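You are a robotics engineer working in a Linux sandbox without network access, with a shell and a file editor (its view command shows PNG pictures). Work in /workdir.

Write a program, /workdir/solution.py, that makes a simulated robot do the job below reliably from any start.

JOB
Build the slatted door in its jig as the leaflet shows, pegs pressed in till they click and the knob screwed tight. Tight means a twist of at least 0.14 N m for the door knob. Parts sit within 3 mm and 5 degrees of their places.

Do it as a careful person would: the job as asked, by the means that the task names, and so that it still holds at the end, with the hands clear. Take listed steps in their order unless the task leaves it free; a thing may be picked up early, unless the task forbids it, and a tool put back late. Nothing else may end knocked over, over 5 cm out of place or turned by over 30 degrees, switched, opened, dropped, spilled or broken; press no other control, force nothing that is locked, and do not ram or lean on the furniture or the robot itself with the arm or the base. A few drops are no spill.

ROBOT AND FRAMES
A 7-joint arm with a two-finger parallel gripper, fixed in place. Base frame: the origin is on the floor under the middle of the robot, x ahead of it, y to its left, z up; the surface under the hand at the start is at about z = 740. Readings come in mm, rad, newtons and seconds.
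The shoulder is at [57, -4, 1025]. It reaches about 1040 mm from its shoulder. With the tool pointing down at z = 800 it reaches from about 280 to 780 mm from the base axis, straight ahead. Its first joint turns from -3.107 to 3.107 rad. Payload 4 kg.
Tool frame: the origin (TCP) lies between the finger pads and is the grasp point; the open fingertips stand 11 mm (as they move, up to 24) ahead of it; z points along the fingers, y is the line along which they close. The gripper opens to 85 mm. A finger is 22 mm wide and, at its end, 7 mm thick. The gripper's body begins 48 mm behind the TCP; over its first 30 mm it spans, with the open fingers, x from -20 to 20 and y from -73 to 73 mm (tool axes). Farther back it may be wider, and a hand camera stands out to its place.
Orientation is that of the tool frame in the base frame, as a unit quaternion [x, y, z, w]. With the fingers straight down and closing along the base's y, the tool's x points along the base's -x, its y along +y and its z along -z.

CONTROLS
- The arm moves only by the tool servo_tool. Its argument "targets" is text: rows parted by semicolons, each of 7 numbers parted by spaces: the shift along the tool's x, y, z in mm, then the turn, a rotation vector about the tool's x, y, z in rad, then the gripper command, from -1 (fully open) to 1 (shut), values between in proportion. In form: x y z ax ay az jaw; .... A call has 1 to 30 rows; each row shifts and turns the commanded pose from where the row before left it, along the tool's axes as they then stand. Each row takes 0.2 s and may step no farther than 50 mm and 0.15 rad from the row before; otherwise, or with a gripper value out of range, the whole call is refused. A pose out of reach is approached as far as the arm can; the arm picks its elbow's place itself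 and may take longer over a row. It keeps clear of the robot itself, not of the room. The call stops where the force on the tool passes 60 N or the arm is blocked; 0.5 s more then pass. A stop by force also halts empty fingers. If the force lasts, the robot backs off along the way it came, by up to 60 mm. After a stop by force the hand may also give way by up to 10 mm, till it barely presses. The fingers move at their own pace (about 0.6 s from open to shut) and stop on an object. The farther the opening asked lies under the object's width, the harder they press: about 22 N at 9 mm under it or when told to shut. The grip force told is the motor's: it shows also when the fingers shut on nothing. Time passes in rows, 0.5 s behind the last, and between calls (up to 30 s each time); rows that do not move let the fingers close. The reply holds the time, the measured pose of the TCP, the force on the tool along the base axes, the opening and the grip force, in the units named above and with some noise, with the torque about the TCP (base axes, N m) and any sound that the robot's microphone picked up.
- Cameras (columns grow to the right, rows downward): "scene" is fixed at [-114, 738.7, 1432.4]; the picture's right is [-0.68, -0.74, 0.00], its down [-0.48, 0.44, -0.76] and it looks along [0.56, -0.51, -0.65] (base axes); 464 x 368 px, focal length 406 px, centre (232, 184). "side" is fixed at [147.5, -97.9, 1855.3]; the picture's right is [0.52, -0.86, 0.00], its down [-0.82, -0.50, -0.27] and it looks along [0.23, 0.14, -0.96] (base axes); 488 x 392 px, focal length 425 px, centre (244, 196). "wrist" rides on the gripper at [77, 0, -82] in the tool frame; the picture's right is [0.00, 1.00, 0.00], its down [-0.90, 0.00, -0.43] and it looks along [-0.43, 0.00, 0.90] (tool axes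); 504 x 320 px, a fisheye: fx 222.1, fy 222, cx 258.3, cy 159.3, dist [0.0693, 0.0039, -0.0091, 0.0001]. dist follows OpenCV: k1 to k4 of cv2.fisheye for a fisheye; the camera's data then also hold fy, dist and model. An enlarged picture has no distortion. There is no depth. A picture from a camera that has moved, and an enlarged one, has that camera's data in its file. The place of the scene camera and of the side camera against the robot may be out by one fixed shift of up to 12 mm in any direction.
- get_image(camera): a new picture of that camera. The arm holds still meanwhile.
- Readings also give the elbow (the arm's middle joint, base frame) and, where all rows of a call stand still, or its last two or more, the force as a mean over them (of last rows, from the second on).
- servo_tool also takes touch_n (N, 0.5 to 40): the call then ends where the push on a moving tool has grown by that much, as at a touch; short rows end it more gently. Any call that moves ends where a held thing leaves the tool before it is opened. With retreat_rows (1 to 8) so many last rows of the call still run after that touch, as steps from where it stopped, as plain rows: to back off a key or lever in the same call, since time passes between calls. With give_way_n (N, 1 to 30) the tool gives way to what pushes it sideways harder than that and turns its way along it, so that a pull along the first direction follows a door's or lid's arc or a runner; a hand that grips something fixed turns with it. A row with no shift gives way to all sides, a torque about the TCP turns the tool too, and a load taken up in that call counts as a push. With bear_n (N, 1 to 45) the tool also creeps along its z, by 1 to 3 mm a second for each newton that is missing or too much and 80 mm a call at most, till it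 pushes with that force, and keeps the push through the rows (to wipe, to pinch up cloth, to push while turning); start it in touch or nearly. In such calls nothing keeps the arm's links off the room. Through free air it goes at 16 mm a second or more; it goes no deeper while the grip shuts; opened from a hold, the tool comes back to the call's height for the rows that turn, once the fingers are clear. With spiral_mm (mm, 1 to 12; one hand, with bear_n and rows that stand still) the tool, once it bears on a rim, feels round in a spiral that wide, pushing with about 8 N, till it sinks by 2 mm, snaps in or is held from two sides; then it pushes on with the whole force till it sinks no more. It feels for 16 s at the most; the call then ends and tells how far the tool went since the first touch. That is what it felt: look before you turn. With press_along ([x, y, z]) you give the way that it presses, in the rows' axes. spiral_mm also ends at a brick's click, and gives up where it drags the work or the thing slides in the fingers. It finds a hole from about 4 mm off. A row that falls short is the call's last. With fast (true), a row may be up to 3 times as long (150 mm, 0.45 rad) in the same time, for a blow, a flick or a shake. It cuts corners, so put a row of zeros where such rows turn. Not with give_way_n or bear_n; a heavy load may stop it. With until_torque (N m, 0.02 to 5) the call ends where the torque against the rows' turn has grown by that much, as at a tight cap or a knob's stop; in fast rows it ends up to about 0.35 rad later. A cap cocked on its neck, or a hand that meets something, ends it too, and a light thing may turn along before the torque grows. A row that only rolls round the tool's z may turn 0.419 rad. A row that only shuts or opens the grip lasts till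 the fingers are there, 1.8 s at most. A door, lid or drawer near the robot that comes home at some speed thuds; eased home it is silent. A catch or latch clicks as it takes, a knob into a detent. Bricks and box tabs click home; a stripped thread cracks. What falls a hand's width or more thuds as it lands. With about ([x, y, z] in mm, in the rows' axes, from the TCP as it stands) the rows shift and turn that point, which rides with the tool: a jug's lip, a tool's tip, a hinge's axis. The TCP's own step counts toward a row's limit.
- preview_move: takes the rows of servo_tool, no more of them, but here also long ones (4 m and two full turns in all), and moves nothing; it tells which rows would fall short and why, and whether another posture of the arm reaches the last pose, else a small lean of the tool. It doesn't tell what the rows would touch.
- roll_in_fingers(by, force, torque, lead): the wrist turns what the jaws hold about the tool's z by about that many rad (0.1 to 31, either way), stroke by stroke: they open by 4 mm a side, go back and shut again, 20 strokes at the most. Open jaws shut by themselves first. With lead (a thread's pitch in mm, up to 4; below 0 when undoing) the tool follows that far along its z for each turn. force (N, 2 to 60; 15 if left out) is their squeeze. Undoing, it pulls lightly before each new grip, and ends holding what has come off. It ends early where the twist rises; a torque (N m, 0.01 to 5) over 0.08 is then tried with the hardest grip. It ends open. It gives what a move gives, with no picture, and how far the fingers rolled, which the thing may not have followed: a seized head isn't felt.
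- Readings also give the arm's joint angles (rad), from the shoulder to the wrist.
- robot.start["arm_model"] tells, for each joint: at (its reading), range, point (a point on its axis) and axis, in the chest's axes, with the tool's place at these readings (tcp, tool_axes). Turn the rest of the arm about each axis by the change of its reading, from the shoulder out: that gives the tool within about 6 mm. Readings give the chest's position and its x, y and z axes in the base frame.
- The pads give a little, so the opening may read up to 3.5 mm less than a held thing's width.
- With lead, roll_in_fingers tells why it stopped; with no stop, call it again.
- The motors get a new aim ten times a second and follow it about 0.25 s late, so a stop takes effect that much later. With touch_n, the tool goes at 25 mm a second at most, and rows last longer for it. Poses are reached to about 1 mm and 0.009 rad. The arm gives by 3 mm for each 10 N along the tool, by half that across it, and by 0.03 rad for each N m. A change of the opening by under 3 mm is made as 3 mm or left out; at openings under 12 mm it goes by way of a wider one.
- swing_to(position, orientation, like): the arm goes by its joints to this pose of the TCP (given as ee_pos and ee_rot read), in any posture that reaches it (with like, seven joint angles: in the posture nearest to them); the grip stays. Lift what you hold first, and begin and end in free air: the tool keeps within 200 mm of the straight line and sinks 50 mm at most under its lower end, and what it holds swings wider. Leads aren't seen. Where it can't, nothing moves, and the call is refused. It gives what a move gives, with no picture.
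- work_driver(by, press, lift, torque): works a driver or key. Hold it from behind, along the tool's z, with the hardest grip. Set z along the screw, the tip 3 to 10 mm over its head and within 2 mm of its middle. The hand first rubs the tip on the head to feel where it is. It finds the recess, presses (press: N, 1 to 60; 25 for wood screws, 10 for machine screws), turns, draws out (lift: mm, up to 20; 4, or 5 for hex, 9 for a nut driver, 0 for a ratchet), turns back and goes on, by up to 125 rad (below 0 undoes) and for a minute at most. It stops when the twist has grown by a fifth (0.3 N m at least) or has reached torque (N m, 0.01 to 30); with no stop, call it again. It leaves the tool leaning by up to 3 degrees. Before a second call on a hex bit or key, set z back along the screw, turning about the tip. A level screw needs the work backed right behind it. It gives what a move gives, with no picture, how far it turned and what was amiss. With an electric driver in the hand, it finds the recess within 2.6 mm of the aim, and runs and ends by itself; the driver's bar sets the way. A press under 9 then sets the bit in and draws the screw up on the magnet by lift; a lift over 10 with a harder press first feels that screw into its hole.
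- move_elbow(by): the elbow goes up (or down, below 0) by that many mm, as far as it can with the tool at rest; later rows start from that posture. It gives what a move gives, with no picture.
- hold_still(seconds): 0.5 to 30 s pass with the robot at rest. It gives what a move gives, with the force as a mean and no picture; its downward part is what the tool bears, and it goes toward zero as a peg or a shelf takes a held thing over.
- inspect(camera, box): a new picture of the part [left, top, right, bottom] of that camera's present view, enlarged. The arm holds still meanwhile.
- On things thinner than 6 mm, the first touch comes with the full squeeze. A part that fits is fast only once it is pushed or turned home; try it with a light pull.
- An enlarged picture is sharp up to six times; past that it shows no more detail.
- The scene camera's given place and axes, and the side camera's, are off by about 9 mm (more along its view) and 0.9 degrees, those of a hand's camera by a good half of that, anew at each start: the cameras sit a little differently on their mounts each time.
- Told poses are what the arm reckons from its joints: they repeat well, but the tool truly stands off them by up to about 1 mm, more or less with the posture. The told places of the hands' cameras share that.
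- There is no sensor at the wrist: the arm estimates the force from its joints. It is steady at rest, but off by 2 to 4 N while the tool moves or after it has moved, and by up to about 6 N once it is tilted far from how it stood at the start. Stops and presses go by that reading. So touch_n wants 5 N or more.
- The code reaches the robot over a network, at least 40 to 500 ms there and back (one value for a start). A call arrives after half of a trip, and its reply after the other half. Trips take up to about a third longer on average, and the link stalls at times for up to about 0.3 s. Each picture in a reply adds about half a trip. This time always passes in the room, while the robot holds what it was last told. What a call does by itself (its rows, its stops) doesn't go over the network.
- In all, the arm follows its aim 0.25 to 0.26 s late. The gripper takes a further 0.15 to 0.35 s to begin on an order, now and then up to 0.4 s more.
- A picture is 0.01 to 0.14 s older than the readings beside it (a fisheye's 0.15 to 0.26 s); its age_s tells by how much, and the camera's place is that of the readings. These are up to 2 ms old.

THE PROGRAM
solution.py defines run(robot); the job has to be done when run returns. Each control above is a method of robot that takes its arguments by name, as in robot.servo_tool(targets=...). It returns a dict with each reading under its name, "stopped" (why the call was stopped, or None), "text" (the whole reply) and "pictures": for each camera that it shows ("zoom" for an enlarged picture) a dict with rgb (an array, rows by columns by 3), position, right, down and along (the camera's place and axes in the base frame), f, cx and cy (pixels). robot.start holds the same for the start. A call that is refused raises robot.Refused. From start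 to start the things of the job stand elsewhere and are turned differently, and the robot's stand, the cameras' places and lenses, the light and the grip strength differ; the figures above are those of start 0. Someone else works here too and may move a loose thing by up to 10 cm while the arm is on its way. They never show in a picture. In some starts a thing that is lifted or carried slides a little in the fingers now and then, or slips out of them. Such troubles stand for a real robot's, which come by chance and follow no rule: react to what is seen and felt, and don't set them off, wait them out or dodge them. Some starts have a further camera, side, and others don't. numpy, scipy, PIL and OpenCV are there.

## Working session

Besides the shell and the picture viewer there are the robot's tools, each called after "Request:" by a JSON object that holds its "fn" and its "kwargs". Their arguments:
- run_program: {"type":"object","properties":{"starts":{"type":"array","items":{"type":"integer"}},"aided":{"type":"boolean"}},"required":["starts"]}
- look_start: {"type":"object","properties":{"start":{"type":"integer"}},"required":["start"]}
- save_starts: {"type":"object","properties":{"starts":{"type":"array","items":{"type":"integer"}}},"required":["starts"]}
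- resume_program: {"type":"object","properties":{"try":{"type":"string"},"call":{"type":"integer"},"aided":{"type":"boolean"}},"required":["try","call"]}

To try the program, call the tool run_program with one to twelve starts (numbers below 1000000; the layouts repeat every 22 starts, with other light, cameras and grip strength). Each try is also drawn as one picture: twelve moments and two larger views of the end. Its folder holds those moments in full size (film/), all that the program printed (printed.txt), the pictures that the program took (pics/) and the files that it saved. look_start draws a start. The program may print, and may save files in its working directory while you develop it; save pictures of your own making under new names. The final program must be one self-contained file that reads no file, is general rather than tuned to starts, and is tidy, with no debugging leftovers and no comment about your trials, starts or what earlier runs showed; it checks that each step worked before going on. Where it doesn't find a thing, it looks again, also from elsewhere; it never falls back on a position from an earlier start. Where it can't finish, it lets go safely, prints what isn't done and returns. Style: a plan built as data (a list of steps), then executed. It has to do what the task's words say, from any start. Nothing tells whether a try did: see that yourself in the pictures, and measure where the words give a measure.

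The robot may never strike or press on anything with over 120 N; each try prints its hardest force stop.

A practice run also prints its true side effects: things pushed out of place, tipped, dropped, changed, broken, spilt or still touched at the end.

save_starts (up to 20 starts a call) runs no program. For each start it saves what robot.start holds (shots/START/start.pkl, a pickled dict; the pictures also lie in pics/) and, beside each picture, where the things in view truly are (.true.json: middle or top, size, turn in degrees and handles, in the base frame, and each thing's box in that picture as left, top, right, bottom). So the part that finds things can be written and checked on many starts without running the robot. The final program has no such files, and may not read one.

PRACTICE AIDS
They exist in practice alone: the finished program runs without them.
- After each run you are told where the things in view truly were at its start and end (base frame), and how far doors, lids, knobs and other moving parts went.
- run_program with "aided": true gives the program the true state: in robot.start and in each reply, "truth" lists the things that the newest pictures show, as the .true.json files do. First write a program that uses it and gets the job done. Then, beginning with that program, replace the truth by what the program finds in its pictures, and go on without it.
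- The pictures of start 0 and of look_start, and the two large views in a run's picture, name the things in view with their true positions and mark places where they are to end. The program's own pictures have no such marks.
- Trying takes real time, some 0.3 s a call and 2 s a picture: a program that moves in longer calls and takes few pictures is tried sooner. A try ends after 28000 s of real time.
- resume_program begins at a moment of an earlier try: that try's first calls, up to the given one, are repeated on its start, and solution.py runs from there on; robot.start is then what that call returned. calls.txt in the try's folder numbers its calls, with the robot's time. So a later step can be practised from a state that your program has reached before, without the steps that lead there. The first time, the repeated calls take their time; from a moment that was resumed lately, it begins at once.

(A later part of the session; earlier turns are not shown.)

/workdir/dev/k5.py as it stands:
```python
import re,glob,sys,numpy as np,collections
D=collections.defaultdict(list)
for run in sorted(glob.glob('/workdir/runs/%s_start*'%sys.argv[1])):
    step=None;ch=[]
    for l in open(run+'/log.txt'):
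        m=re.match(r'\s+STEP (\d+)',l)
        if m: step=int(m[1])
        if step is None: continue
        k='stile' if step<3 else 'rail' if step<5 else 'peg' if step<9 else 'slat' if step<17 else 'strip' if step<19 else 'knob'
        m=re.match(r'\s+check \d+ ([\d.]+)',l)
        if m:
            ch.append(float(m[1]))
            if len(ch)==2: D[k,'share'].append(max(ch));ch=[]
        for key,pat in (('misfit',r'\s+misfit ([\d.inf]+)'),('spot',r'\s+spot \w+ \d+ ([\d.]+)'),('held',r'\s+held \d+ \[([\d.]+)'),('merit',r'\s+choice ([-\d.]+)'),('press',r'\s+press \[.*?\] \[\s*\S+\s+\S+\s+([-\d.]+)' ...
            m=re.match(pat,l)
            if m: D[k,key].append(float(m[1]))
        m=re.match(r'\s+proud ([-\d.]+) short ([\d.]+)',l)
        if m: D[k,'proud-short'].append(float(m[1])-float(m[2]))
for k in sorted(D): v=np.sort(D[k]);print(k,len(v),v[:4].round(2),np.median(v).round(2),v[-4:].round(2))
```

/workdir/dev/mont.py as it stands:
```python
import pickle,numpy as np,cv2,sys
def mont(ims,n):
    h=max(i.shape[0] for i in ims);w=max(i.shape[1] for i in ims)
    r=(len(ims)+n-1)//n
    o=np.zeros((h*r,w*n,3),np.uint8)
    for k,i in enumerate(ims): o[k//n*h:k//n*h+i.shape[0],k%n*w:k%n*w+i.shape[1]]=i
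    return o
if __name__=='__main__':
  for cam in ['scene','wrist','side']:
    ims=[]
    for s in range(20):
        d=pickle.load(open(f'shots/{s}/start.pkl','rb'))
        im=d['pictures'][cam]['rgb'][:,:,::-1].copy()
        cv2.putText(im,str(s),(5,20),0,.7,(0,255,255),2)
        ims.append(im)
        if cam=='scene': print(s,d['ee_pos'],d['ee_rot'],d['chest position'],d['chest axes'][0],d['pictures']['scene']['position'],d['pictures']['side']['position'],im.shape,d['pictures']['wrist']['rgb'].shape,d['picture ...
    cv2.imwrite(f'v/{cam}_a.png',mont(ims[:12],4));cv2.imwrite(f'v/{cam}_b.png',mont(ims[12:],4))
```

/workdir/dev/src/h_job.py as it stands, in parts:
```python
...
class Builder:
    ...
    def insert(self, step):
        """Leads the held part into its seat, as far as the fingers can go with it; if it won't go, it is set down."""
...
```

```bash
cd /workdir; ls runs/027_start20/film; for r in runs/027_*; do echo "== $r snaps $(grep -c 'heard: snap' $r/log.txt) other: $(grep -o 'heard: [a-z, ]*' $r/log.txt | sort | uniq -c | tr '\n' ' ')"; awk '/STEP 19/{f=1} f' $r/log.txt | grep "rolled\|press\|crack" | cut -c1-260 | tail -5; done
```

```text
00_0s.png
01_68s.png
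02_106s.png
03_156s.png
04_236s.png
05_353s.png
06_495s.png
07_684s.png
08_940s.png
09_1101s.png
10_1336s.png
11_1493s.png
== runs/027_start20 snaps 4 other:       4 heard: snap 
   [1336.1] [341.8, 271.3, 825.1] 44.7 fingers rolled: 14.486 | strokes: 6
   [1410.0] [341.5, 271.0, 821.4] 44.7 fingers rolled: 15.708 | strokes: 6
   [1463.0] [342.1, 271.7, 817.9] 44.5 fingers rolled: 6.964 | strokes: 5 | stopped: the twist at the wrist rose to the torque asked for
   [1476.8] [342.5, 271.6, 820.6] 44.5 fingers rolled: 0.035 | strokes: 2 | stopped: the twist at the wrist rose to the torque asked for
   press [ 1.4 -0.6  3.3] [-0.42  0.53 -0.43] stopped in row 20: the force on the tool
== runs/027_start21 snaps 4 other:       3 heard: snap       1 heard: snap  
   [979.5] [384.7, -149.5, 821.2] 44.4 fingers rolled: 17.977 | strokes: 6
   [1053.2] [384.3, -148.8, 818.9] 44.4 fingers rolled: 16.232 | strokes: 6
   [1090.0] [383.9, -150.7, 818.4] 44.4 fingers rolled: 3.368 | strokes: 4 | stopped: the twist at the wrist rose to the torque asked for
   [1103.5] [383.9, -151.0, 819.4] 44.4 fingers rolled: 0.035 | strokes: 2 | stopped: the twist at the wrist rose to the torque asked for
   press [-1.5 -1.4 -0.8] [-0.14 -0.22 -0.16] stopped in row 20: the force on the tool
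== runs/027_start40 snaps 4 other:       3 heard: snap       1 heard: snap  
   [957.6] [384.1, -100.2, 823.1] 44.3 fingers rolled: 17.977 | strokes: 6
   [1018.7] [383.8, -100.4, 821.3] 44.3 fingers rolled: 13.439 | strokes: 5
   [1060.5] [384.0, -100.5, 819.2] 44.3 fingers rolled: 5.62 | strokes: 4 | stopped: the twist at the wrist rose to the torque asked for
   [1073.6] [384.4, -100.6, 819.7] 44.6 fingers rolled: 0.035 | strokes: 2 | stopped: the twist at the wrist rose to the torque asked for
   press [-0.3 -1.5  1.1] [ 0.73 -0.54  0.17] stopped in row 20: the force on the tool
== runs/027_start44 snaps 4 other:       2 heard: snap       2 heard: snap  
   [1231.3] [333.3, 50.7, 823.9] 44.3 fingers rolled: 14.312 | strokes: 6
   [1305.1] [333.5, 50.4, 821.9] 44.3 fingers rolled: 15.708 | strokes: 6
   [1359.1] [334.2, 50.4, 820.7] 44.3 fingers rolled: 7.4 | strokes: 5 | stopped: the twist at the wrist rose to the torque asked for
   [1372.6] [333.9, 50.8, 820.8] 44.3 fingers rolled: 0.035 | strokes: 2 | stopped: the twist at the wrist rose to the torque asked for
   press [ 0.4 -0.2 -0.1] [ 0.97 -0.17 -0.41] stopped in row 20: the force on the tool
== runs/027_start45 snaps 4 other:       3 heard: snap       1 heard: snap  
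   [923.9] [334.2, -100.0, 821.9] 44.4 fingers rolled: 17.977 | strokes: 6
   [985.0] [334.0, -98.8, 821.9] 44.4 fingers rolled: 13.614 | strokes: 5
   [1025.6] [333.7, -99.9, 818.7] 44.4 fingers rolled: 5.62 | strokes: 4 | stopped: the twist at the wrist rose to the torque asked for
   [1038.7] [334.6, -100.2, 820.5] 44.4 fingers rolled: 0.017 | strokes: 2 | stopped: the twist at the wrist rose to the torque asked for
   press [1.6 0.6 1.5] [-0.37 -0.81  0.06] stopped in row 20: the force on the tool
== runs/027_start46 snaps 4 other:       3 heard: snap       1 heard: snap  
   [856.2] [383.8, -99.8, 823.1] 44.3 fingers rolled: 14.137 | strokes: 6
   [929.5] [383.7, -99.5, 822.7] 44.3 fingers rolled: 15.708 | strokes: 6
   [981.8] [384.1, -99.8, 818.6] 44.1 fingers rolled: 7.418 | strokes: 5 | stopped: the twist at the wrist rose to the torque asked for
   [994.9] [384.4, -99.9, 820.3] 44.3 fingers rolled: 0.035 | strokes: 2 | stopped: the twist at the wrist rose to the torque asked for
   press [-0.5  0.8  2.5] [ 0.   -0.97 -0.32] stopped in row 20: the force on the tool
== runs/027_start47 snaps 4 other:       3 heard: snap       1 heard: snap  
   [1015.2] [384.5, -50.3, 825.4] 44.5 fingers rolled: 14.312 | strokes: 6
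   [1075.9] [384.8, -50.2, 821.7] 44.5 fingers rolled: 12.566 | strokes: 5
   [1141.6] [384.6, -50.2, 821.3] 44.5 fingers rolled: 10.559 | strokes: 6 | stopped: the twist at the wrist rose to the torque asked for
   [1154.7] [385.0, -50.3, 820.4] 44.5 fingers rolled: 0.035 | strokes: 2 | stopped: the twist at the wrist rose to the torque asked for
   press [ 0.7 -0.6  1.9] [0.59 0.23 0.06] stopped in row 19: the force on the tool
== runs/027_start48 snaps 4 other:       3 heard: snap       1 heard: snap  
   [971.7] [383.3, -99.8, 823.7] 44.3 fingers rolled: 14.137 | strokes: 6
   [1045.8] [383.2, -100.1, 822.5] 44.3 fingers rolled: 15.708 | strokes: 6
   [1098.7] [383.9, -99.3, 820.7] 44.8 fingers rolled: 7.418 | strokes: 5 | stopped: the twist at the wrist rose to the torque asked for
   [1112.0] [383.8, -100.8, 820.7] 44.8 fingers rolled: 0.035 | strokes: 2 | stopped: the twist at the wrist rose to the torque asked for
   press [1.5 0.  1.7] [-0.12 -0.61  0.1 ] stopped in row 20: the force on the tool
== runs/027_start49 snaps 4 other:       3 heard: snap       1 heard: snap  
   [1059.7] [384.2, -0.4, 824.3] 44.4 fingers rolled: 14.486 | strokes: 6
   [1120.7] [383.2, 0.2, 822.2] 44.4 fingers rolled: 12.566 | strokes: 5
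   [1186.1] [384.1, 0.1, 819.7] 44.0 fingers rolled: 10.105 | strokes: 6 | stopped: the twist at the wrist rose to the torque asked for
   [1199.3] [384.2, 0.4, 819.8] 44.4 fingers rolled: 0.035 | strokes: 2 | stopped: the twist at the wrist rose to the torque asked for
   press [0.2 1.3 0.5] [ 0.29 -0.36  0.13] stopped in row 20: the force on the tool
== runs/027_start50 snaps 4 other:       2 heard: snap       2 heard: snap  
   [991.0] [333.5, -0.3, 821.4] 44.5 fingers rolled: 17.977 | strokes: 6
   [1053.0] [333.4, -0.5, 821.1] 44.8 fingers rolled: 13.788 | strokes: 5
   [1094.0] [334.1, 0.1, 818.0] 44.5 fingers rolled: 5.62 | strokes: 4 | stopped: the twist at the wrist rose to the torque asked for
   [1107.1] [334.8, -0.4, 820.6] 44.5 fingers rolled: 0.035 | strokes: 2 | stopped: the twist at the wrist rose to the torque asked for
   press [ 0.9 -0.3  0.2] [0.33 0.22 0.02] stopped in row 20: the force on the tool
== runs/027_start51 snaps 4 other:       4 heard: snap 
   [919.2] [484.1, 50.6, 822.9] 44.5 fingers rolled: 17.628 | strokes: 6
   [980.1] [483.4, 50.5, 820.9] 44.5 fingers rolled: 12.566 | strokes: 5
   [1032.8] [484.4, 50.4, 820.4] 44.5 fingers rolled: 7.4 | strokes: 5 | stopped: the twist at the wrist rose to the torque asked for
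   [1046.3] [484.4, 50.3, 820.9] 44.5 fingers rolled: 0.035 | strokes: 2 | stopped: the twist at the wrist rose to the torque asked for
   press [-2.2  0.3  0.6] [0.82 0.28 0.12] stopped in row 20: the force on the tool
```

```bash
cd /workdir; python3 dev/k5.py 027
```

```text
('knob', 'held') 22 [0.89 0.9  0.9  0.92] 0.98 [0.99 1.   1.   1.  ]
('knob', 'merit') 13 [7.1 7.1 9.5 9.6] 10.6 [10.8 11.  11.5 11.7]
('knob', 'press') 11 [-0.43 -0.41 -0.32 -0.16] 0.06 [0.1  0.12 0.13 0.17]
('knob', 'proud-short') 11 [1.4 1.9 2.2 2.4] 2.7 [2.8 2.8 2.9 2.9]
('knob', 'spot') 13 [0.98 1.   1.   1.  ] 1.0 [1. 1. 1. 1.]
('peg', 'held') 94 [0.76 0.76 0.79 0.81] 0.95 [1. 1. 1. 1.]
('peg', 'merit') 71 [4.8 4.9 5.1 5.3] 10.5 [11.3 11.3 11.3 11.3]
('peg', 'misfit') 44 [6.2 8.1 8.2 8.8] 12.85 [14.8 15.2 15.8 17.6]
('peg', 'press') 44 [-1.84 -1.72 -1.72 -1.48] -0.78 [0.02 0.1  0.75 0.83]
('peg', 'proud-short') 47 [-0.2  0.2  0.2  0.4] 1.9 [ 3.7 14.6 14.7 15.2]
('peg', 'share') 22 [0.87 0.89 0.92 0.92] 0.95 [1. 1. 1. 1.]
('peg', 'spot') 71 [0.78 0.81 0.84 0.89] 0.98 [1. 1. 1. 1.]
('rail', 'held') 44 [0.38 0.41 0.79 0.82] 0.9 [1. 1. 1. 1.]
('rail', 'merit') 26 [ 8.1 11.1 11.1 11.1] 11.4 [11.7 11.7 11.7 11.7]
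('rail', 'misfit') 22 [0.7 0.7 0.8 0.8] 0.95 [1.4 1.4 1.4 1.6]
('rail', 'proud-short') 22 [-0.4 -0.1 -0.1 -0.1] 0.4 [1.1 1.2 1.2 1.4]
('rail', 'share') 11 [0.88 0.91 0.94 0.94] 0.95 [0.96 0.96 0.98 0.99]
('rail', 'spot') 27 [0.   0.96 0.97 0.97] 1.0 [1. 1. 1. 1.]
('slat', 'held') 156 [0.48 0.48 0.49 0.53] 0.83 [0.98 0.98 0.98 0.99]
('slat', 'merit') 78 [5.6 7.5 7.7 7.7] 11.7 [11.7 11.7 11.7 11.7]
('slat', 'misfit') 77 [0.2 0.2 0.3 0.3] 1.0 [1.8 1.8 1.9 2.7]
('slat', 'proud-short') 78 [-1.  -1.  -0.9 -0.8] 0.1 [1.1 1.4 1.7 8.3]
('slat', 'share') 33 [0.9  0.9  0.91 0.91] 0.95 [0.98 0.98 0.99 0.99]
('slat', 'spot') 78 [0.96 0.96 0.96 0.97] 1.0 [1. 1. 1. 1.]
('stile', 'held') 44 [0.42 0.71 0.83 0.85] 0.92 [0.96 0.96 0.97 0.97]
('stile', 'merit') 22 [8.1 8.5 8.6 9. ] 11.05 [11.6 11.6 11.6 11.6]
('stile', 'misfit') 22 [0.3 0.4 0.5 0.6] 0.8 [1.1 1.1 1.2 1.4]
('stile', 'proud-short') 22 [-0.4 -0.2 -0.1 -0.1] 0.3 [0.7 0.8 0.9 1. ]
('stile', 'share') 11 [0.93 0.94 0.94 0.95] 0.95 [0.96 0.96 0.96 0.98]
('stile', 'spot') 23 [0.   0.91 0.91 0.92] 0.93 [0.96 0.96 0.96 0.98]
('strip', 'held') 44 [0.65 0.68 0.69 0.71] 0.88 [0.94 0.95 0.95 0.95]
('strip', 'merit') 23 [3.  8.1 8.7 8.9] 10.2 [11.4 11.4 11.4 11.4]
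('strip', 'misfit') 22 [0.4 0.5 0.6 0.6] 0.9 [1.2 1.3 1.3 1.4]
('strip', 'press') 44 [-1.76 -1.75 -1.47 -1.46] -1.06 [-0.62 -0.62 -0.5  -0.22]
('strip', 'proud-short') 22 [-0.9 -0.9 -0.8 -0.6] -0.3 [-0.  -0.   0.   0.1]
('strip', 'share') 11 [0.94 0.94 0.94 0.95] 0.96 [0.96 0.97 0.97 0.98]
('strip', 'spot') 23 [0.93 0.93 0.93 0.94] 0.97 [1. 1. 1. 1.]
```

```bash
cd /workdir; cat > dev/ends.py <<'E'
import sys,glob,cv2,numpy as np
sys.path.insert(0,'/workdir/dev')
from mont import mont
ims=[]
for r in sorted(glob.glob('/workdir/runs/%s_start*'%sys.argv[1]),key=lambda r:int(r.split('start')[1])):
    f=sorted(glob.glob(r+'/pics/*zoom*.png')+glob.glob(r+'/pics/*wrist*.png'))[-1]
    im=cv2.resize(cv2.imread(f),(400,400),interpolation=cv2.INTER_AREA);cv2.putText(im,r.split('/')[-1],(4,18),0,.6,(0,255,255),2);ims.append(im)
cv2.imwrite('/workdir/v/m.png',mont(ims,4))
E
ls runs/027_start20/pics | tail -3; python3 dev/ends.py 027
```

```text
568_zoom.png
581_zoom.json
581_zoom.png
```

View /workdir/v/m.png

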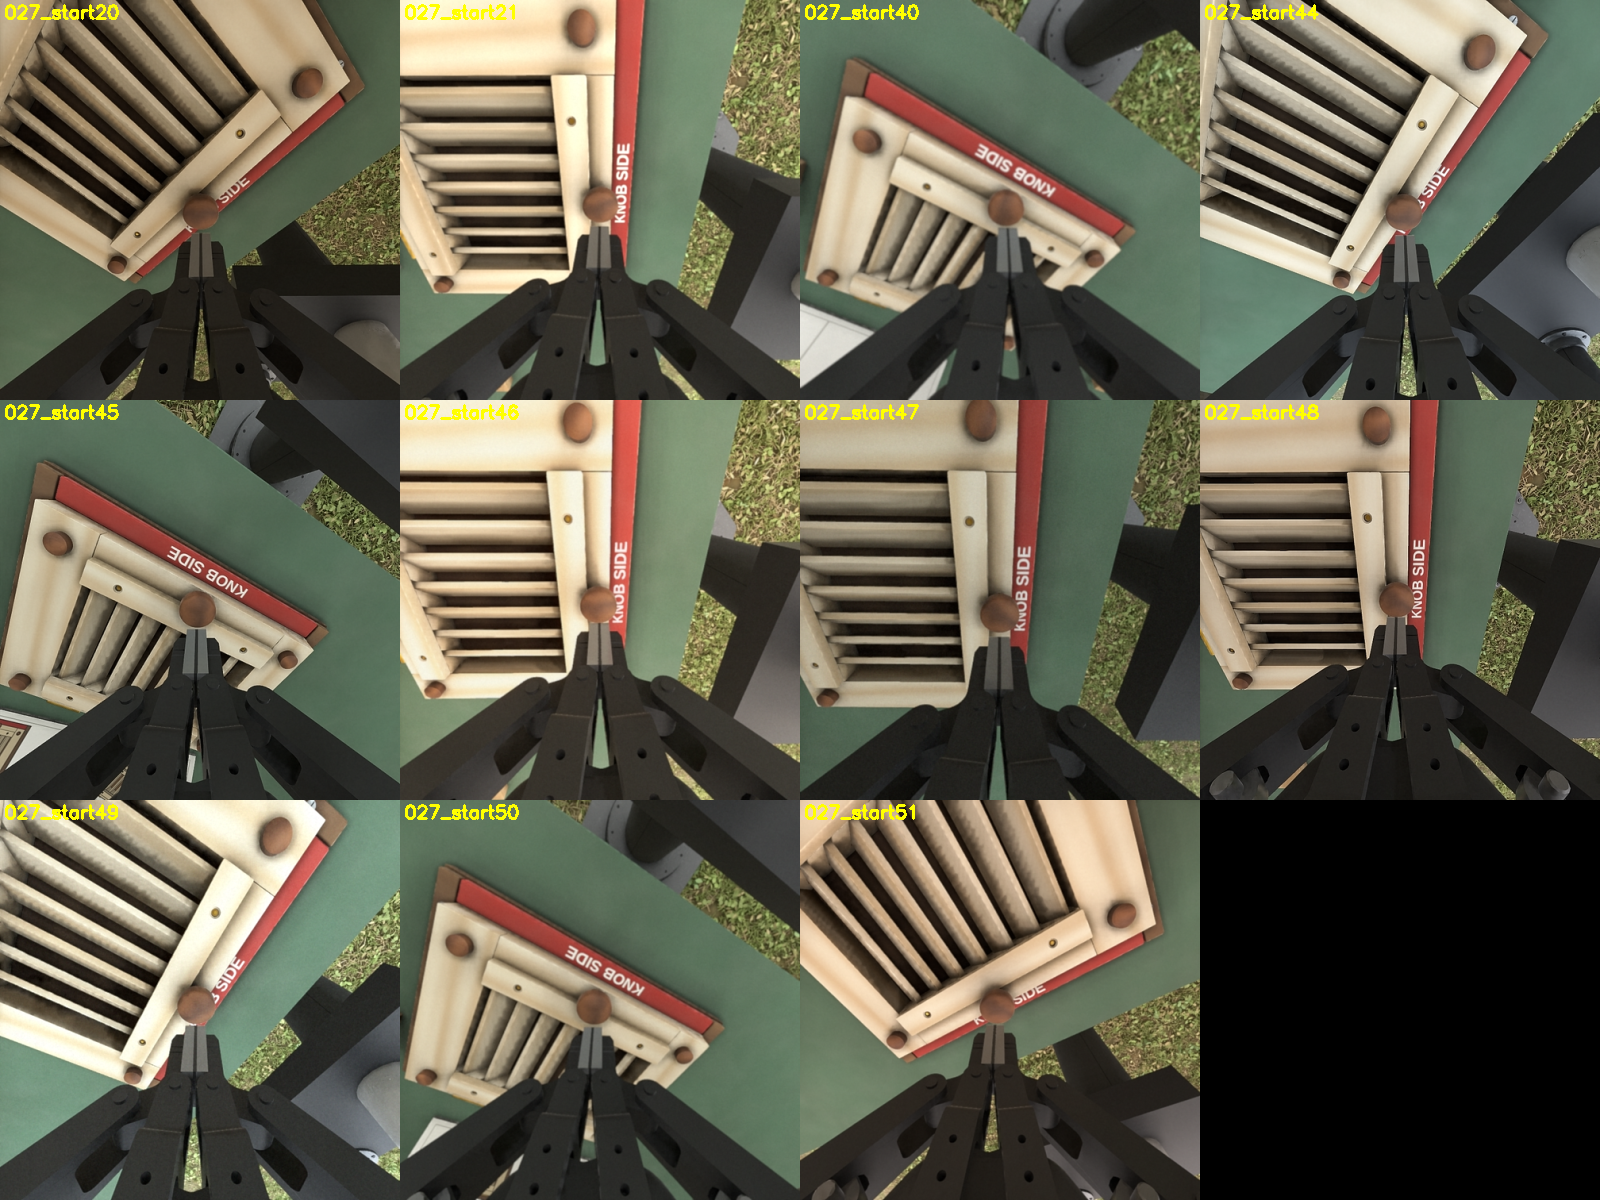

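View /workdir/runs/027_start20/film.png

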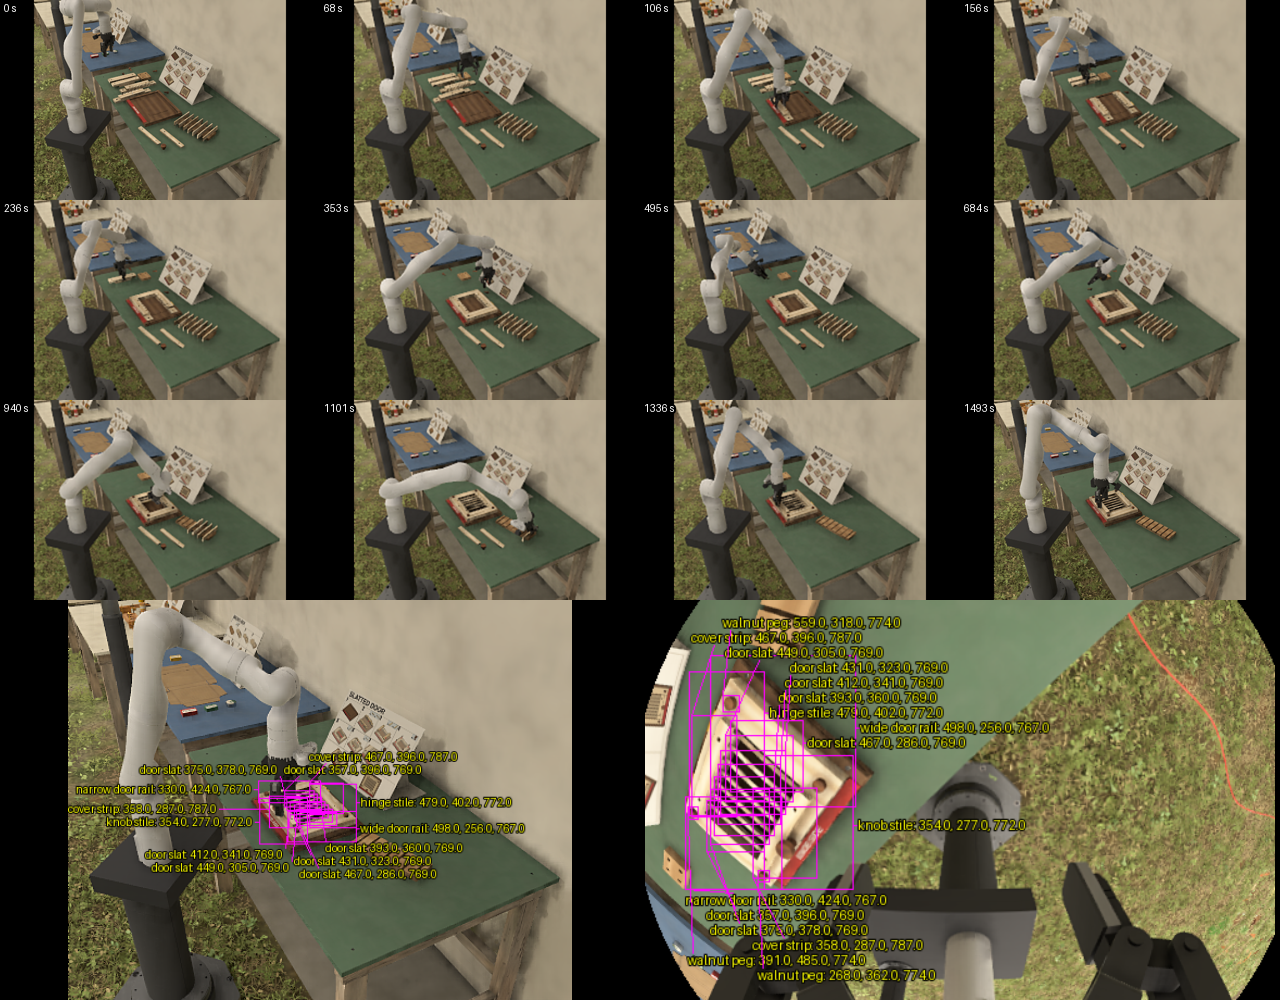

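```bash
cd /workdir; awk '/STEP 9 /{exit} {print}' runs/027_start20/log.txt | grep -v "confirm\|TRUTH\|door \|elbow\|out of reach\|misfit\|check" | cut -c1-170 | sed -n 1,150p
```

```text
   STEP 0 find the jig and the parts call 0 t 0.0 real 0
   fingers 1 0.9752793949365258 [0.8 -4.1 0.8 | 5 1 4]
   found NARROW_RAIL 1.00 115.37 582.05 740.05 t 0.5 0.3 y -133.46
   found BLOCK 0.99 213.22 720.98 739.58 t 0.5 -0.9 y -44.89
   found SLAT 0.98 695.34 220.54 762.12 t -0.4 -0.0 y 63.95
   found STRIP 0.98 483.22 59.76 740.28 t -0.6 -0.0 y 146.44
   found SLAT 0.98 726.59 205.09 762.18 t -0.6 0.0 y 63.95
   found SLAT 0.97 757.63 189.63 762.10 t 0.1 0.1 y -116.03
   found STRIP 0.97 615.21 75.58 740.13 t 0.4 -0.0 y 145.41
   found SLAT 0.97 632.44 251.19 762.10 t -0.4 -0.0 y 63.97
   found SLAT 0.97 788.39 174.15 762.01 t 0.1 0.1 y -116.01
   found LEAFLET 0.97 498.04 577.14 740.48 t -0.3 0.6 y -39.76
   found SLAT 0.96 819.62 158.57 762.06 t -0.1 -0.0 y 63.96
   found JIG 0.95 414.67 335.93 752.10 t 1.0 0.5 y -44.91
   found SLAT 0.95 663.81 236.02 762.13 t 0.3 0.0 y -116.03
   found WIDE_RAIL 0.94 65.93 627.55 739.97 t -0.1 0.3 y -135.11
   found KNOB_STILE 0.93 230.81 432.86 740.34 t -1.0 0.0 y 48.87
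   found HINGE_STILE 0.92 224.78 558.49 739.63 t -0.8 0.1 y 45.87
   found KNOB 0.99 594.89 -18.73 740.47 t -0.0 0.0 y -3.77
   found PEG 0.97 276.18 842.28 749.34 t 985.7 -0.0 y -162.92
   found PEG 0.91 460.17 540.80 749.43 t 985.7 0.0 y 162.87
   found PEG 0.89 34.18 716.98 749.33 t 985.7 -0.0 y -26.11
   found PEG 0.88 50.76 818.02 749.34 t 985.7 -0.0 y -42.60
   STEP 1 lay the knob stile call 21 t 76.1 real 268
   spot KNOB_STILE 8 0.94/292 [-0.0 0.0 -0.1 | -0 0 0]
   choice 10.5 [44.  4.  0.] stance [464.86   1.2  777.06   0.     0.     2.8 ] q [ 1.2   0.72  0.    1.78 -0.    0.63 -0.35]
   gripped 43.9 err [-0.1 -0.3 0.1 | 1 -1 2] [ 0.3 -0.7  2.4]
   held 9 [0.91] [0.2 0.1 -0.4 | 1 1 -1]
   down [ 0.1 -0.8  6.5] [-0.2 0.5 0.2 | 0 1 -1] None
   held 10 [0.94] [0.0 -0.0 0.0 | 0 2 -0]
   proud 0.3 short 0
   STEP 2 lay the hinge stile call 37 t 113.1 real 313
   spot HINGE_STILE 12 0.95/261 [0.3 -0.1 -0.1 | -0 0 -0]
   choice 11.6 [44.  7.  0.] stance [582.28   1.29 777.01   0.     0.     2.65] q [ 1.28  0.92  0.    1.31 -0.    0.91 -0.48]
   gripped 43.9 err [0.1 -0.1 0.1 | 2 0 2] [ 0.9 -0.4  3.8]
   held 13 [0.42 0.94] [-0.4 0.0 6.9 | 1 1 0]
   down [ 1.4 -0.4  6.5] [0.1 0.6 -0.3 | 0 1 -1] None
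   held 14 [0.94] [-0.0 0.0 -0.0 | 1 2 0]
   proud -0.1 short 0
   STEP 3 lay the narrow rail call 52 t 146.0 real 350
   spot NARROW_RAIL 16 1.00/205 [-0.1 -0.1 0.1 | -0 -0 -1]
   choice 11.4 [40.  4.  0.] stance [586.83   1.48 777.69   0.     0.     2.48] q [ 1.48  0.93  0.    1.29 -0.    0.92 -0.66]
   gripped 40.0 err [0.1 0.1 0.1 | 5 -3 -7] [-0.2 -2.2  2.5]
   [163.2] [314.1, 440.7, 837.2] 0.0 stopped in row 8: the held thing left the tool; the commanded pose is now the measured one
lay the narrow rail: the arm stopped short (stopped in row 8: the held thing left the tool; the commanded pose is now the measured one)
   seated NARROW_RAIL 0.13 [-0.2 0.2 1.1 | -37 4 -0]
   fallen NARROW_RAIL [17, 18, 19] 0.99 [285.81 474.42 755.29] up [-0.    0.01  1.  ] 0.99 [285.81 474.42 755.29] up [ 0.   -0.01  1.  ]
   search [17, 18, 19] missing []
   spot NARROW_RAIL 20 0.99/195 [-0.1 0.3 0.1 | -2 -1 1]
   choice 8.1 [40.   2.5  0. ] stance [548.76   1.12 779.47   0.03   0.16   2.89] q [ 1.1   0.95  0.    1.25 -0.03  1.1  -0.22]
   gripped 40.0 err [0.5 -0.2 -0.1 | 1 2 2] [-0.5 -1.2  3.3]
   held 21 [0.88] [-0.5 0.0 0.4 | -0 -3 -1]
   down [-0.1 -1.5  4.3] [0.4 -0.1 -0.2 | -3 2 -1] None
   held 22 [0.94] [-0.1 -0.0 0.3 | 0 -1 -1]
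   proud 0.0 short 0
   STEP 4 lay the wide rail call 84 t 225.8 real 441
   spot WIDE_RAIL 24 1.00/212 [-0.2 -0.2 -0.0 | -0 -0 -0]
   choice 11.7 [50.  7.  0.] stance [629.65   1.56 776.23  -0.     0.     2.36] q [ 1.56  1.02  0.    1.08  0.    1.04 -0.78]
   gripped 49.9 err [0.4 -0.0 -0.3 | -3 3 -3] [ 0.  -1.5  0.8]
   [243.7] [330.8, 502.4, 871.3] 14.0 stopped in row 13: the held thing left the tool; the commanded pose is now the measured one
lay the wide rail: the arm stopped short (stopped in row 13: the held thing left the tool; the commanded pose is now the measured one)
   seated WIDE_RAIL 0.02 [-0.1 0.2 0.4 | -6 -8 -0]
   fallen WIDE_RAIL [25, 26, 27] 1.00 [284.93 527.66 755.2 ] up [0. 0. 1.] 1.00 [284.93 527.66 755.2 ] up [-0. -0.  1.]
   search [25, 26, 27] missing []
   spot WIDE_RAIL 28 0.00/211 [0.0 0.0 0.0 | 0 0 0]
lay the wide rail: the part was not where it had been
   seated WIDE_RAIL 0.11 [-0.9 -0.7 -1.0 | 11 -4 2]
   fallen WIDE_RAIL [29, 30, 31] 1.00 [246.88 591.29 755.14] up [-0.  0.  1.] 1.00 [246.88 591.29 755.14] up [ 0. -0.  1.]
   search [29, 30, 31] missing []
   spot WIDE_RAIL 32 1.00/213 [-0.0 -0.0 0.0 | -1 -2 1]
   choice 11.7 [50.  7.  0.] stance [620.05   1.26 776.28  -0.     0.     2.45] q [ 1.27  1.    0.    1.13  0.    1.01 -0.69]
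   gripped 49.9 err [0.1 -0.4 -0.1 | 0 -2 1] [0.2 0.1 1. ]
   held 33 [0.87] [0.2 0.0 0.3 | 0 0 2]
   down [-2.4 -2.4  6.3] [-0.8 -0.3 0.0 | 1 -1 -2] None
   held 34 [0.93] [0.1 0.0 0.2 | -0 -2 1]
   proud 0.1 short 0
   STEP 5 press in peg 1 call 126 t 346.7 real 601
   spot PEG 36 0.98/82 [0.2 -0.3 -0.3 | 1 0 0]
   choice 7.2 [17.6  7.   0. ] stance [672.49   0.94 766.62  -0.    -0.     5.05] q [0.94 1.14 0.   0.83 0.   1.17 1.91]
   gripped 17.7 err [0.1 -0.3 -0.2 | -2 2 -5] [ 0.2 -2.   3. ]
   stage [176.4  510.15 747.42] None
   stage [176.4  510.15 747.42] 7.990796588678988
   stage [176.4  510.15 747.42] 9.06194134695679
   [368.6] [182.6, 508.2, 800.4] 0.0 stopped in row 3: TOUCH
   seated PEG 0.45 [-0.5 -0.3 11.7 | 21 4 -0]
   fallen PEG [37, 38, 39] 0.96 [188.41 515.41 748.11] up [-0.98 -0.09  0.16] 0.96 [188.42 515.4  748.07] up [-0.99 -0.01  0.16]
   search [37, 38, 39] missing []
   spot PEG 40 0.95/67 [-0.3 0.1 1.6 | -1 -4 0]
   choice 7.9 [17.6  7.  12. ] stance [548.55   1.31 769.17   0.22   0.43   2.67] q [ 1.21  1.21  0.    0.8  -0.17  1.59 -0.34]
   gripped 17.7 err [0.2 0.2 0.1 | 2 1 1] [-0.4  0.3  0.8]
   held 41 [0.91] [0.3 -0.0 -0.3 | -0 -0 -0]
   down [-0.8  0.2  7.3] [-0.1 0.3 14.2 | -2 -7 0] None
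   held 43 [1.] [0.3 -0.0 -0.4 | -0 -2 -0]
   proud 14.7 short 12
   [438.8] [268.2, 362.3, 815.7] 0.0 heard: snap
   press [-3.8 -7.8 34.3] [ 0.15  0.68 -1.27] None
   STEP 6 press in peg 2 call 166 t 440.8 real 717
   spot PEG 46 0.98/84 [0.3 -0.4 -0.2 | 3 0 0]
   choice 6.6 [17.6  7.   0. ] stance [714.28   1.6  768.69   0.28  -0.15   1.09] q [ 1.47  1.17  0.    0.82 -0.34  1.06 -1.77]
   gripped 17.7 err [0.6 -0.6 -0.1 | 0 -2 -4] [-0.8  1.1  2.5]
   stage [176.4  510.15 747.42] None
   stage [176.4  510.15 747.42] 9.056340196605639
   [457.0] [105.0, 639.1, 815.3] 0.0 stopped in row 5: the held thing left the tool; the commanded pose is now the measured one
press in peg 2: the arm stopped short (stopped in row 5: the held thing left the tool; the commanded pose is now the measured one)
   seated PEG 0.26 [0.9 0.4 1.1 | 8 5 0]
   fallen PEG [47, 48, 49] 0.97 [ 91.87 662.26 747.92] up [-0.99 -0.03  0.16] 0.97 [ 91.87 662.26 747.91] up [-0.85  0.5   0.17]
   search [47, 48, 49] missing []
   spot PEG 50 0.99/87 [-0.4 -0.2 0.8 | -3 4 1]
   choice 11.3 [17.6  7.  12. ] stance [661.42   1.55 767.41  -0.8   -0.06   1.64] q [ 1.89  1.31  0.    0.76  0.78  1.39 -2.1 ]
   gripped 17.7 err [0.7 0.5 0.2 | -2 -1 -2] [ 0.1 -1.4  2.1]
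   [505.4] [333.2, 530.3, 836.9] 0.0 stopped in row 9: the held thing left the tool; the commanded pose is now the measured one
press in peg 2: the arm stopped short (stopped in row 9: the held thing left the tool; the commanded pose is now the measured one)
   seated PEG 0.14 [0.0 0.6 13.0 | 4 8 -0]
   fallen PEG [51, 52, 53] 0.98 [310.08 550.85 748.14] up [-0.98  0.11  0.16] 0.98 [310.08 550.86 748.1 ] up [-0.97 -0.19  0.16]
   search [51, 52, 53] missing []
   spot PEG 54 1.00/82 [-0.4 -0.2 0.1 | -10 1 1]
   choice 7.2 [17.5  7.   0. ] stance [598.15   1.15 766.8    0.     0.     2.96] q [ 1.15  0.97  0.    1.25 -0.    0.93 -0.18]
   gripped 17.7 err [-0.1 -0.1 -0.4 | 4 0 1] [ 1.3 -0.8  1.5]
   stage [176.4  510.15 747.47] None
   stage [176.4  510.15 747.47] 9.056064546079426
   [548.6] [171.7, 505.3, 767.1] 17.7 stopped in row 12: TOUCH
   seated PEG 0.28 [0.2 0.2 4.8 | -0 4 0]
   fallen PEG [55, 56, 57] 0.97 [176.65 510.35 747.66] up [-0.95  0.26  0.17] 0.97 [176.63 510.37 747.62] up [-0.99  0.04  0.16]
   search [55, 56, 57] missing []
   spot PEG 58 1.00/49 [-0.3 -0.2 2.1 | -7 -4 1]
   choice 11.0 [17.6  7.  12. ] stance [504.83   1.37 767.36  -0.44  -0.67   5.7 ] q [1.74 0.87 0.   2.2  2.13 0.76 0.08]
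   gripped 17.7 err [-0.5 -0.7 0.1 | 5 4 1] [ 0.6 -2.3  3.4]
   held 59 [0.95] [0.5 0.0 -0.2 | 0 -0 0]
   down [-0.4 -2.1  7. ] [0.1 0.3 14.2 | 2 2 -6] None
   held 61 [0.96] [0.2 0.0 -0.3 | -0 -0 0]
   proud 14.6 short 12
   [623.1] [391.8, 485.7, 815.7] 0.0 heard: snap
   press [-2.9 -8.7 26.8] [ 0.79  0.79 -0.88] None
   STEP 7 press in peg 3 call 241 t 625.0 real 915
   spot PEG 64 0.96/80 [0.5 -0.5 -1.1 | 9 0 1]
   choice 5.9 [17.6  7.   0. ] stance [810.32   1.57 768.23   0.47  -0.44   0.82] q [ 1.38  1.31  0.    0.65 -0.68  0.94 -1.78]
   gripped 17.7 err [-0.2 0.2 0.4 | -2 -3 -6] [ 0.2 -1.8  1.6]
   stage [176.4  510.15 747.42] 8.470303502069314
   stage [176.4  510.15 747.42] 9.158612237105505
   [653.8] [175.5, 510.3, 768.3] 17.7 stopped in row 12: TOUCH
   seated PEG 0.00 [0.0 0.0 0.0 | 0 0 0]
   fallen PEG [65, 66, 67] 0.97 [176.72 510.27 747.7 ] up [-0.99 -0.08  0.15] 0.97 [176.72 510.27 747.69] up [-0.97  0.17  0.15]
   search [65, 66, 67] missing []
   spot PEG 68 0.97/85 [-0.3 0.3 0.9 | 1 4 -0]
   choice 11.2 [17.6  7.  12. ] stance [528.82   1.31 767.09   0.77   0.21   4.97] q [ 0.96  1.17  0.    1.12 -0.64  1.42  2.47]
   gripped 17.7 err [-0.6 0.2 -0.1 | -1 -1 -3] [ 0.5 -0.4  1. ]
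   held 69 [0.96] [1.0 0.2 -0.2 | -1 2 1]
   down [-1.6 -0.6  7.2] [-0.4 0.4 13.7 | -7 5 2] None
   held 71 [0.95] [-0.2 -0.1 -0.1 | -0 -2 0]
   proud 13.9 short 12
```

```bash
cd /workdir; grep -n "did not close" -B4 -A14 runs/027_start44/log.txt | grep -v "confirm" | cut -c1-200; echo; grep -n "did not go in" -B10 -A10 runs/027_start45/log.txt | grep -v confirm | cut -c1-200;  grep -h "choice\|gripped" runs/02[3467]*/log.txt | paste - - | grep "\[37\." | awk '{print}' | cut -c1-220 | sort -t'[' -k3 | tail -25
```

```text
149-   STEP 8 press in peg 4 call 193 t 496.8 real 754
150-   spot PEG 50 1.00/83 [0.3 -0.7 0.0 | -2 -0 -0]
151-   choice 4.9 [37.15  7.    0.  ] stance [823.94   0.73 767.36  -0.09  -0.63   3.  ] q [ 0.77  1.15  0.    1.03  0.34  0.35 -0.47]
152-   gripped 0.0 err [0.2 -0.1 -0.5 | -2 3 -1] [0.4 0.4 1.4]
153:press in peg 4: the fingers did not close on the part
154-   [528.4] [612.4, 393.9, 952.5] 85.2 out of reach, approached as far as the arm can: row 1
155-   elbow [ 0.36  0.87 -0.21  0.91 -0.25  1.22  0.24] [ 0.44  0.86  0.    0.92 -0.42  1.25  0.32]
156-   [535.9] [544.2, 344.2, 912.2] 85.2 out of reach, approached as far as the arm can: row 1
157-   elbow [ 0.08  0.62 -0.37  1.89 -1.28  0.36  2.43] [ 0.34  0.58  0.    1.9  -1.44  0.56  2.51]
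158-   seated PEG 0.00 [0.0 0.0 0.0 | 0 0 0]
159-   fallen PEG [51, 52, 53] 0.97 [741.53 539.48 748.15] up [-0.98  0.11  0.17] 0.97 [741.53 539.46 748.12] up [-0.95  0.26  0.17]
162-   search [51, 52, 53] missing []
163-   [552.9] [506.9, 338.3, 911.9] 60.1 out of reach, approached as far as the arm can: row 1
164-   elbow [ 0.88  0.73  0.45  1.29 -0.32  1.2  -0.93] [ 0.65  0.7   0.    1.28 -0.    1.16 -1.16]
165-   spot PEG 54 0.98/79 [-1.0 0.2 -1.6 | -11 -1 2]
166-   choice 5.7 [17.48  7.    0.  ] stance [866.99   0.67 768.78   0.28  -0.57   0.46] q [ 0.55  1.34  0.    0.57 -0.5   0.74 -2.28]
167-   gripped 17.7 err [0.0 -0.4 -0.2 | 0 2 6] [ 1.3 -1.6  2. ]

163-   spot SLAT 52 1.00/147 [1.2 0.1 -0.0 | 0 -0 2]
164-   choice 11.7 [6. 7. 3.] stance [555.14  -0.66 789.19   0.     0.     0.88] q [-0.66  0.85  0.    1.43 -0.    0.86 -2.26]
165-   gripped 6.0 err [-0.4 -0.5 -0.1 | -6 -3 1] [ 2.  -0.3  0.4]
166-   [458.9] [431.9, -77.8, 836.1] 6.0 out of reach, approached as far as the arm can: row 1
167-   elbow [-0.87  0.79 -0.36  1.78 -0.37  1.04  0.83] [-0.64  0.75  0.    1.79 -0.6   1.14  1.05]
168-   held 53 [0.85] [0.0 -0.1 0.0 | -0 -1 1]
169-   door 53 drift [0.1 -0.2 -0.7 | -0 0 -0] FRAM 0.99/214 [0.38 0.19 0.02]
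170-   down [-3.5 -8.1 14.6] [0.4 -1.0 11.1 | -2 1 9] None
171-   held 54 [0.48] [-0.0 -0.3 -0.1 | -0 1 -2]
172-   proud 11.3 short 3
173:put in slat 1: the part did not go in as it was held
174-   spot SLAT 55 1.00/150 [-4.6 -0.7 0.2 | 0 -0 -3]
175-   choice 11.7 [6. 7. 3.] stance [552.76  -0.67 789.38   0.    -0.     0.89] q [-0.67  0.84  0.    1.44 -0.    0.86 -2.25]
176-   gripped 6.0 err [0.2 -0.0 -0.8 | 4 -1 0] [1.1 0.5 0.6]
177-   held 56 [0.98] [0.2 -0.2 0.2 | -0 1 1]
178-   door 56 drift [0.3 -0.3 -0.6 | 0 0 -0] FRAM 0.97/216 [0.25 0.39 0.02]
179-   down [1.9 0.6 0.6] [0.0 -0.3 3.0 | -2 -1 -3] None
180-   held 57 [0.81] [-0.0 0.1 0.0 | 0 0 -1]
181-   proud 3.0 short 3
182-   door 58 drift [-0.0 -0.3 -1.0 | 0 -0 0] FRAM 0.92/503 [-0.41 -0.06  0.03]
183-   check 58 0.94 [0.1 -0.0 -0.3 | 10 -2 -1]
   choice 7.0 [37.15  7.    0.  ] stance [699.67   0.94 765.49   0.     0.     2.15] q [ 0.94  1.24  0.    0.62 -0.    1.29 -0.99]	   gripped 37.2 err [0.2 0.3 -0.0 | -6 4 1] [1.3 0.  0.4]
   choice 6.9 [37.15  7.    0.  ] stance [701.13   0.2  765.56  -0.     0.     4.69] q [0.2  1.24 0.   0.6  0.   1.3  1.55]	   gripped 37.1 err [-0.5 0.4 0.5 | 1 2 3] [-2.1  0.2 -0.7]
   choice 6.9 [37.15  7.    0.  ] stance [701.66   0.2  765.5   -0.     0.     4.69] q [0.2  1.25 0.   0.6  0.   1.3  1.55]	   gripped 37.1 err [0.2 -0.6 0.8 | 4 2 1] [-0.2  0.  -1.2]
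   choice 6.6 [37.15  7.    0.  ] stance [705.69   0.28 767.44   0.    -0.32   3.14] q [ 0.28  1.01  0.    1.2  -0.    0.61  0.  ]	   gripped 37.2 err [0.6 0.5 -0.4 | -2 -2 -3] [-0.5 -0.8 -0.4]
   choice 6.6 [37.15  7.    0.  ] stance [706.14   0.28 767.57   0.    -0.32   3.15] q [ 0.28  1.01  0.    1.2  -0.    0.61  0.01]	   gripped 37.3 err [0.1 0.1 0.5 | -5 2 -2] [-1.2  0.6  0.8]
   choice 6.6 [37.15  7.    0.  ] stance [706.62   0.44 765.29  -0.     0.     4.46] q [0.44 1.27 0.   0.55 0.   1.33 1.32]	   gripped 37.2 err [-0.3 -0.2 -0.1 | 4 2 2] [ 0.6 -0.1  0.1]
   choice 6.6 [37.15  7.    0.  ] stance [713.84   0.46 767.65   0.01  -0.32   3.17] q [ 0.45  1.03  0.    1.16 -0.02  0.64  0.04]	   gripped 37.2 err [0.4 0.1 0.8 | 0 -2 1] [-0.5 -1.1 -0.1]
   choice 5.6 [37.12  7.    0.  ] stance [735.74   0.35 767.47  -0.12  -0.3    2.75] q [ 0.4   1.09  0.    1.    0.2   0.77 -0.57]	   gripped 10.8 err [4.0 -2.4 -5.9 | 7 9 0] [-1.9  1.9  6.7]
   choice 6.6 [37.15  7.    0.  ] stance [742.91   0.31 767.6   -0.02  -0.32   3.07] q [ 0.32  1.09  0.    1.    0.04  0.73 -0.11]	   gripped 37.2 err [0.5 -0.1 -0.5 | -7 -1 -1] [0.6 0.6 2.6]
   choice 6.6 [37.15  7.    0.  ] stance [755.1    0.52 767.6   -0.02  -0.32   3.06] q [ 0.53  1.12  0.    0.93  0.04  0.77 -0.11]	   gripped 37.2 err [-0.0 -0.0 0.0 | -3 -6 3] [0.9 0.3 2.9]
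   choice 6.6 [37.15  7.    0.  ] stance [776.36   0.5  767.44   0.06  -0.31   3.33] q [ 0.47  1.19  0.    0.77 -0.09  0.87  0.27]	   gripped 37.2 err [0.1 0.4 0.1 | -0 -0 -4] [-0.8  2.1  2.2]
   choice 6.6 [37.15  7.    0.  ] stance [776.67   0.5  767.35   0.06  -0.31   3.33] q [ 0.47  1.19  0.    0.77 -0.09  0.87  0.26]	   gripped 37.1 err [-0.1 0.1 0.5 | 1 -2 2] [0.  3.2 0.9]
   choice 6.2 [37.15  7.    0.  ] stance [792.32   0.55 767.35  -0.13  -0.29   2.73] q [ 0.61  1.27  0.    0.58  0.17  1.01 -0.54]	   gripped 37.2 err [0.1 -0.0 -0.8 | 0 2 -4] [-0.5 -0.4 -1.3]
   choice 6.4 [37.15  7.    0.  ] stance [796.68   0.67 767.44   0.02  -0.32   3.19] q [ 0.66  1.25  0.    0.62 -0.02  0.94  0.07]	   gripped 37.2 err [-0.3 -0.2 0.0 | -1 2 1] [ 0.7 -0.4 -0.3]
   choice 5.7 [37.15  7.    0.  ] stance [798.04   0.55 767.09  -0.28  -0.58   2.7 ] q [ 0.68  1.14  0.    1.06  0.74  0.5  -1.15]	   gripped 37.1 err [-0.3 -0.0 -0.3 | 5 -0 -1] [-1.8  0.8 -0.6]
   choice 5.9 [37.15  7.    0.  ] stance [818.27   1.3  767.07  -0.45  -0.46   2.36] q [ 1.49  1.31  0.    0.64  0.67  0.91 -1.31]	   gripped 37.2 err [-0.0 -0.5 -0.0 | 4 -1 -2] [-0.8 -0.3 -0.4]
   choice 5.9 [37.15  7.    0.  ] stance [818.47   1.3  767.24  -0.45  -0.46   2.37] q [ 1.49  1.31  0.    0.64  0.67  0.91 -1.31]	   gripped 37.3 err [0.4 0.3 -0.1 | -1 0 3] [-0.1  1.6  1.2]
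   choice 5.1 [37.15  7.    0.  ] stance [819.7    0.33 767.08   0.14  -0.62   3.37] q [ 0.27  1.15  0.    1.04 -0.49  0.38  0.7 ]	   gripped 37.2 err [-0.1 0.1 0.2 | 1 -0 0] [-1.5 -2.  -0.1]
   choice 4.8 [37.15  7.    0.  ] stance [822.13   0.55 767.33  -0.06  -0.64   3.04] q [ 0.58  1.14  0.    1.05  0.25  0.32 -0.34]	   gripped 37.2 err [0.8 0.1 0.2 | -1 4 -3] [ 1.3  0.3 -0.3]
   choice 4.9 [37.15  7.    0.  ] stance [823.43   0.72 767.14  -0.09  -0.63   2.99] q [ 0.77  1.15  0.    1.03  0.34  0.34 -0.48]	   gripped 0.0 err [2.1 -0.3 -2.4 | -1 5 2] [-0.6 -0.6  6. ]
   choice 4.9 [37.15  7.    0.  ] stance [823.94   0.73 767.36  -0.09  -0.63   3.  ] q [ 0.77  1.15  0.    1.03  0.34  0.35 -0.47]	   gripped 0.0 err [0.2 -0.1 -0.5 | -2 3 -1] [0.4 0.4 1.4]
   choice 5.8 [37.1  7.   0. ] stance [840.86   0.71 767.63  -0.22  -0.6    2.8 ] q [ 0.8   1.22  0.    0.86  0.53  0.53 -0.82]	   gripped 10.8 err [-0.1 0.1 -0.6 | 1 2 4] [0.4 0.7 2.9]
   choice 5.3 [37.15  7.    0.  ] stance [849.39   0.74 764.45  -0.68  -0.68   2.36] q [ 1.    1.42  0.    0.64  1.15  0.89 -1.74]	   gripped 37.2 err [0.5 0.4 0.1 | 2 0 -2] [ 0.4 -1.3 -2.1]
   choice 5.3 [37.15  7.    0.  ] stance [849.57   0.74 764.64  -0.68  -0.68   2.35] q [ 1.01  1.42  0.    0.64  1.15  0.89 -1.74]	   gripped 36.7 err [0.5 -0.2 -0.1 | -2 3 8] [-1.3 -0.3  0.9]
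   choice 5.6 [37.15  7.    0.  ] stance [857.8    1.33 767.11   0.34  -0.54   0.56] q [ 1.19  1.35  0.    0.55 -0.56  0.81 -2.14]	   gripped 36.9 err [0.3 -0.0 0.2 | 0 4 -3] [-1.1 -1.6  3. ]
```

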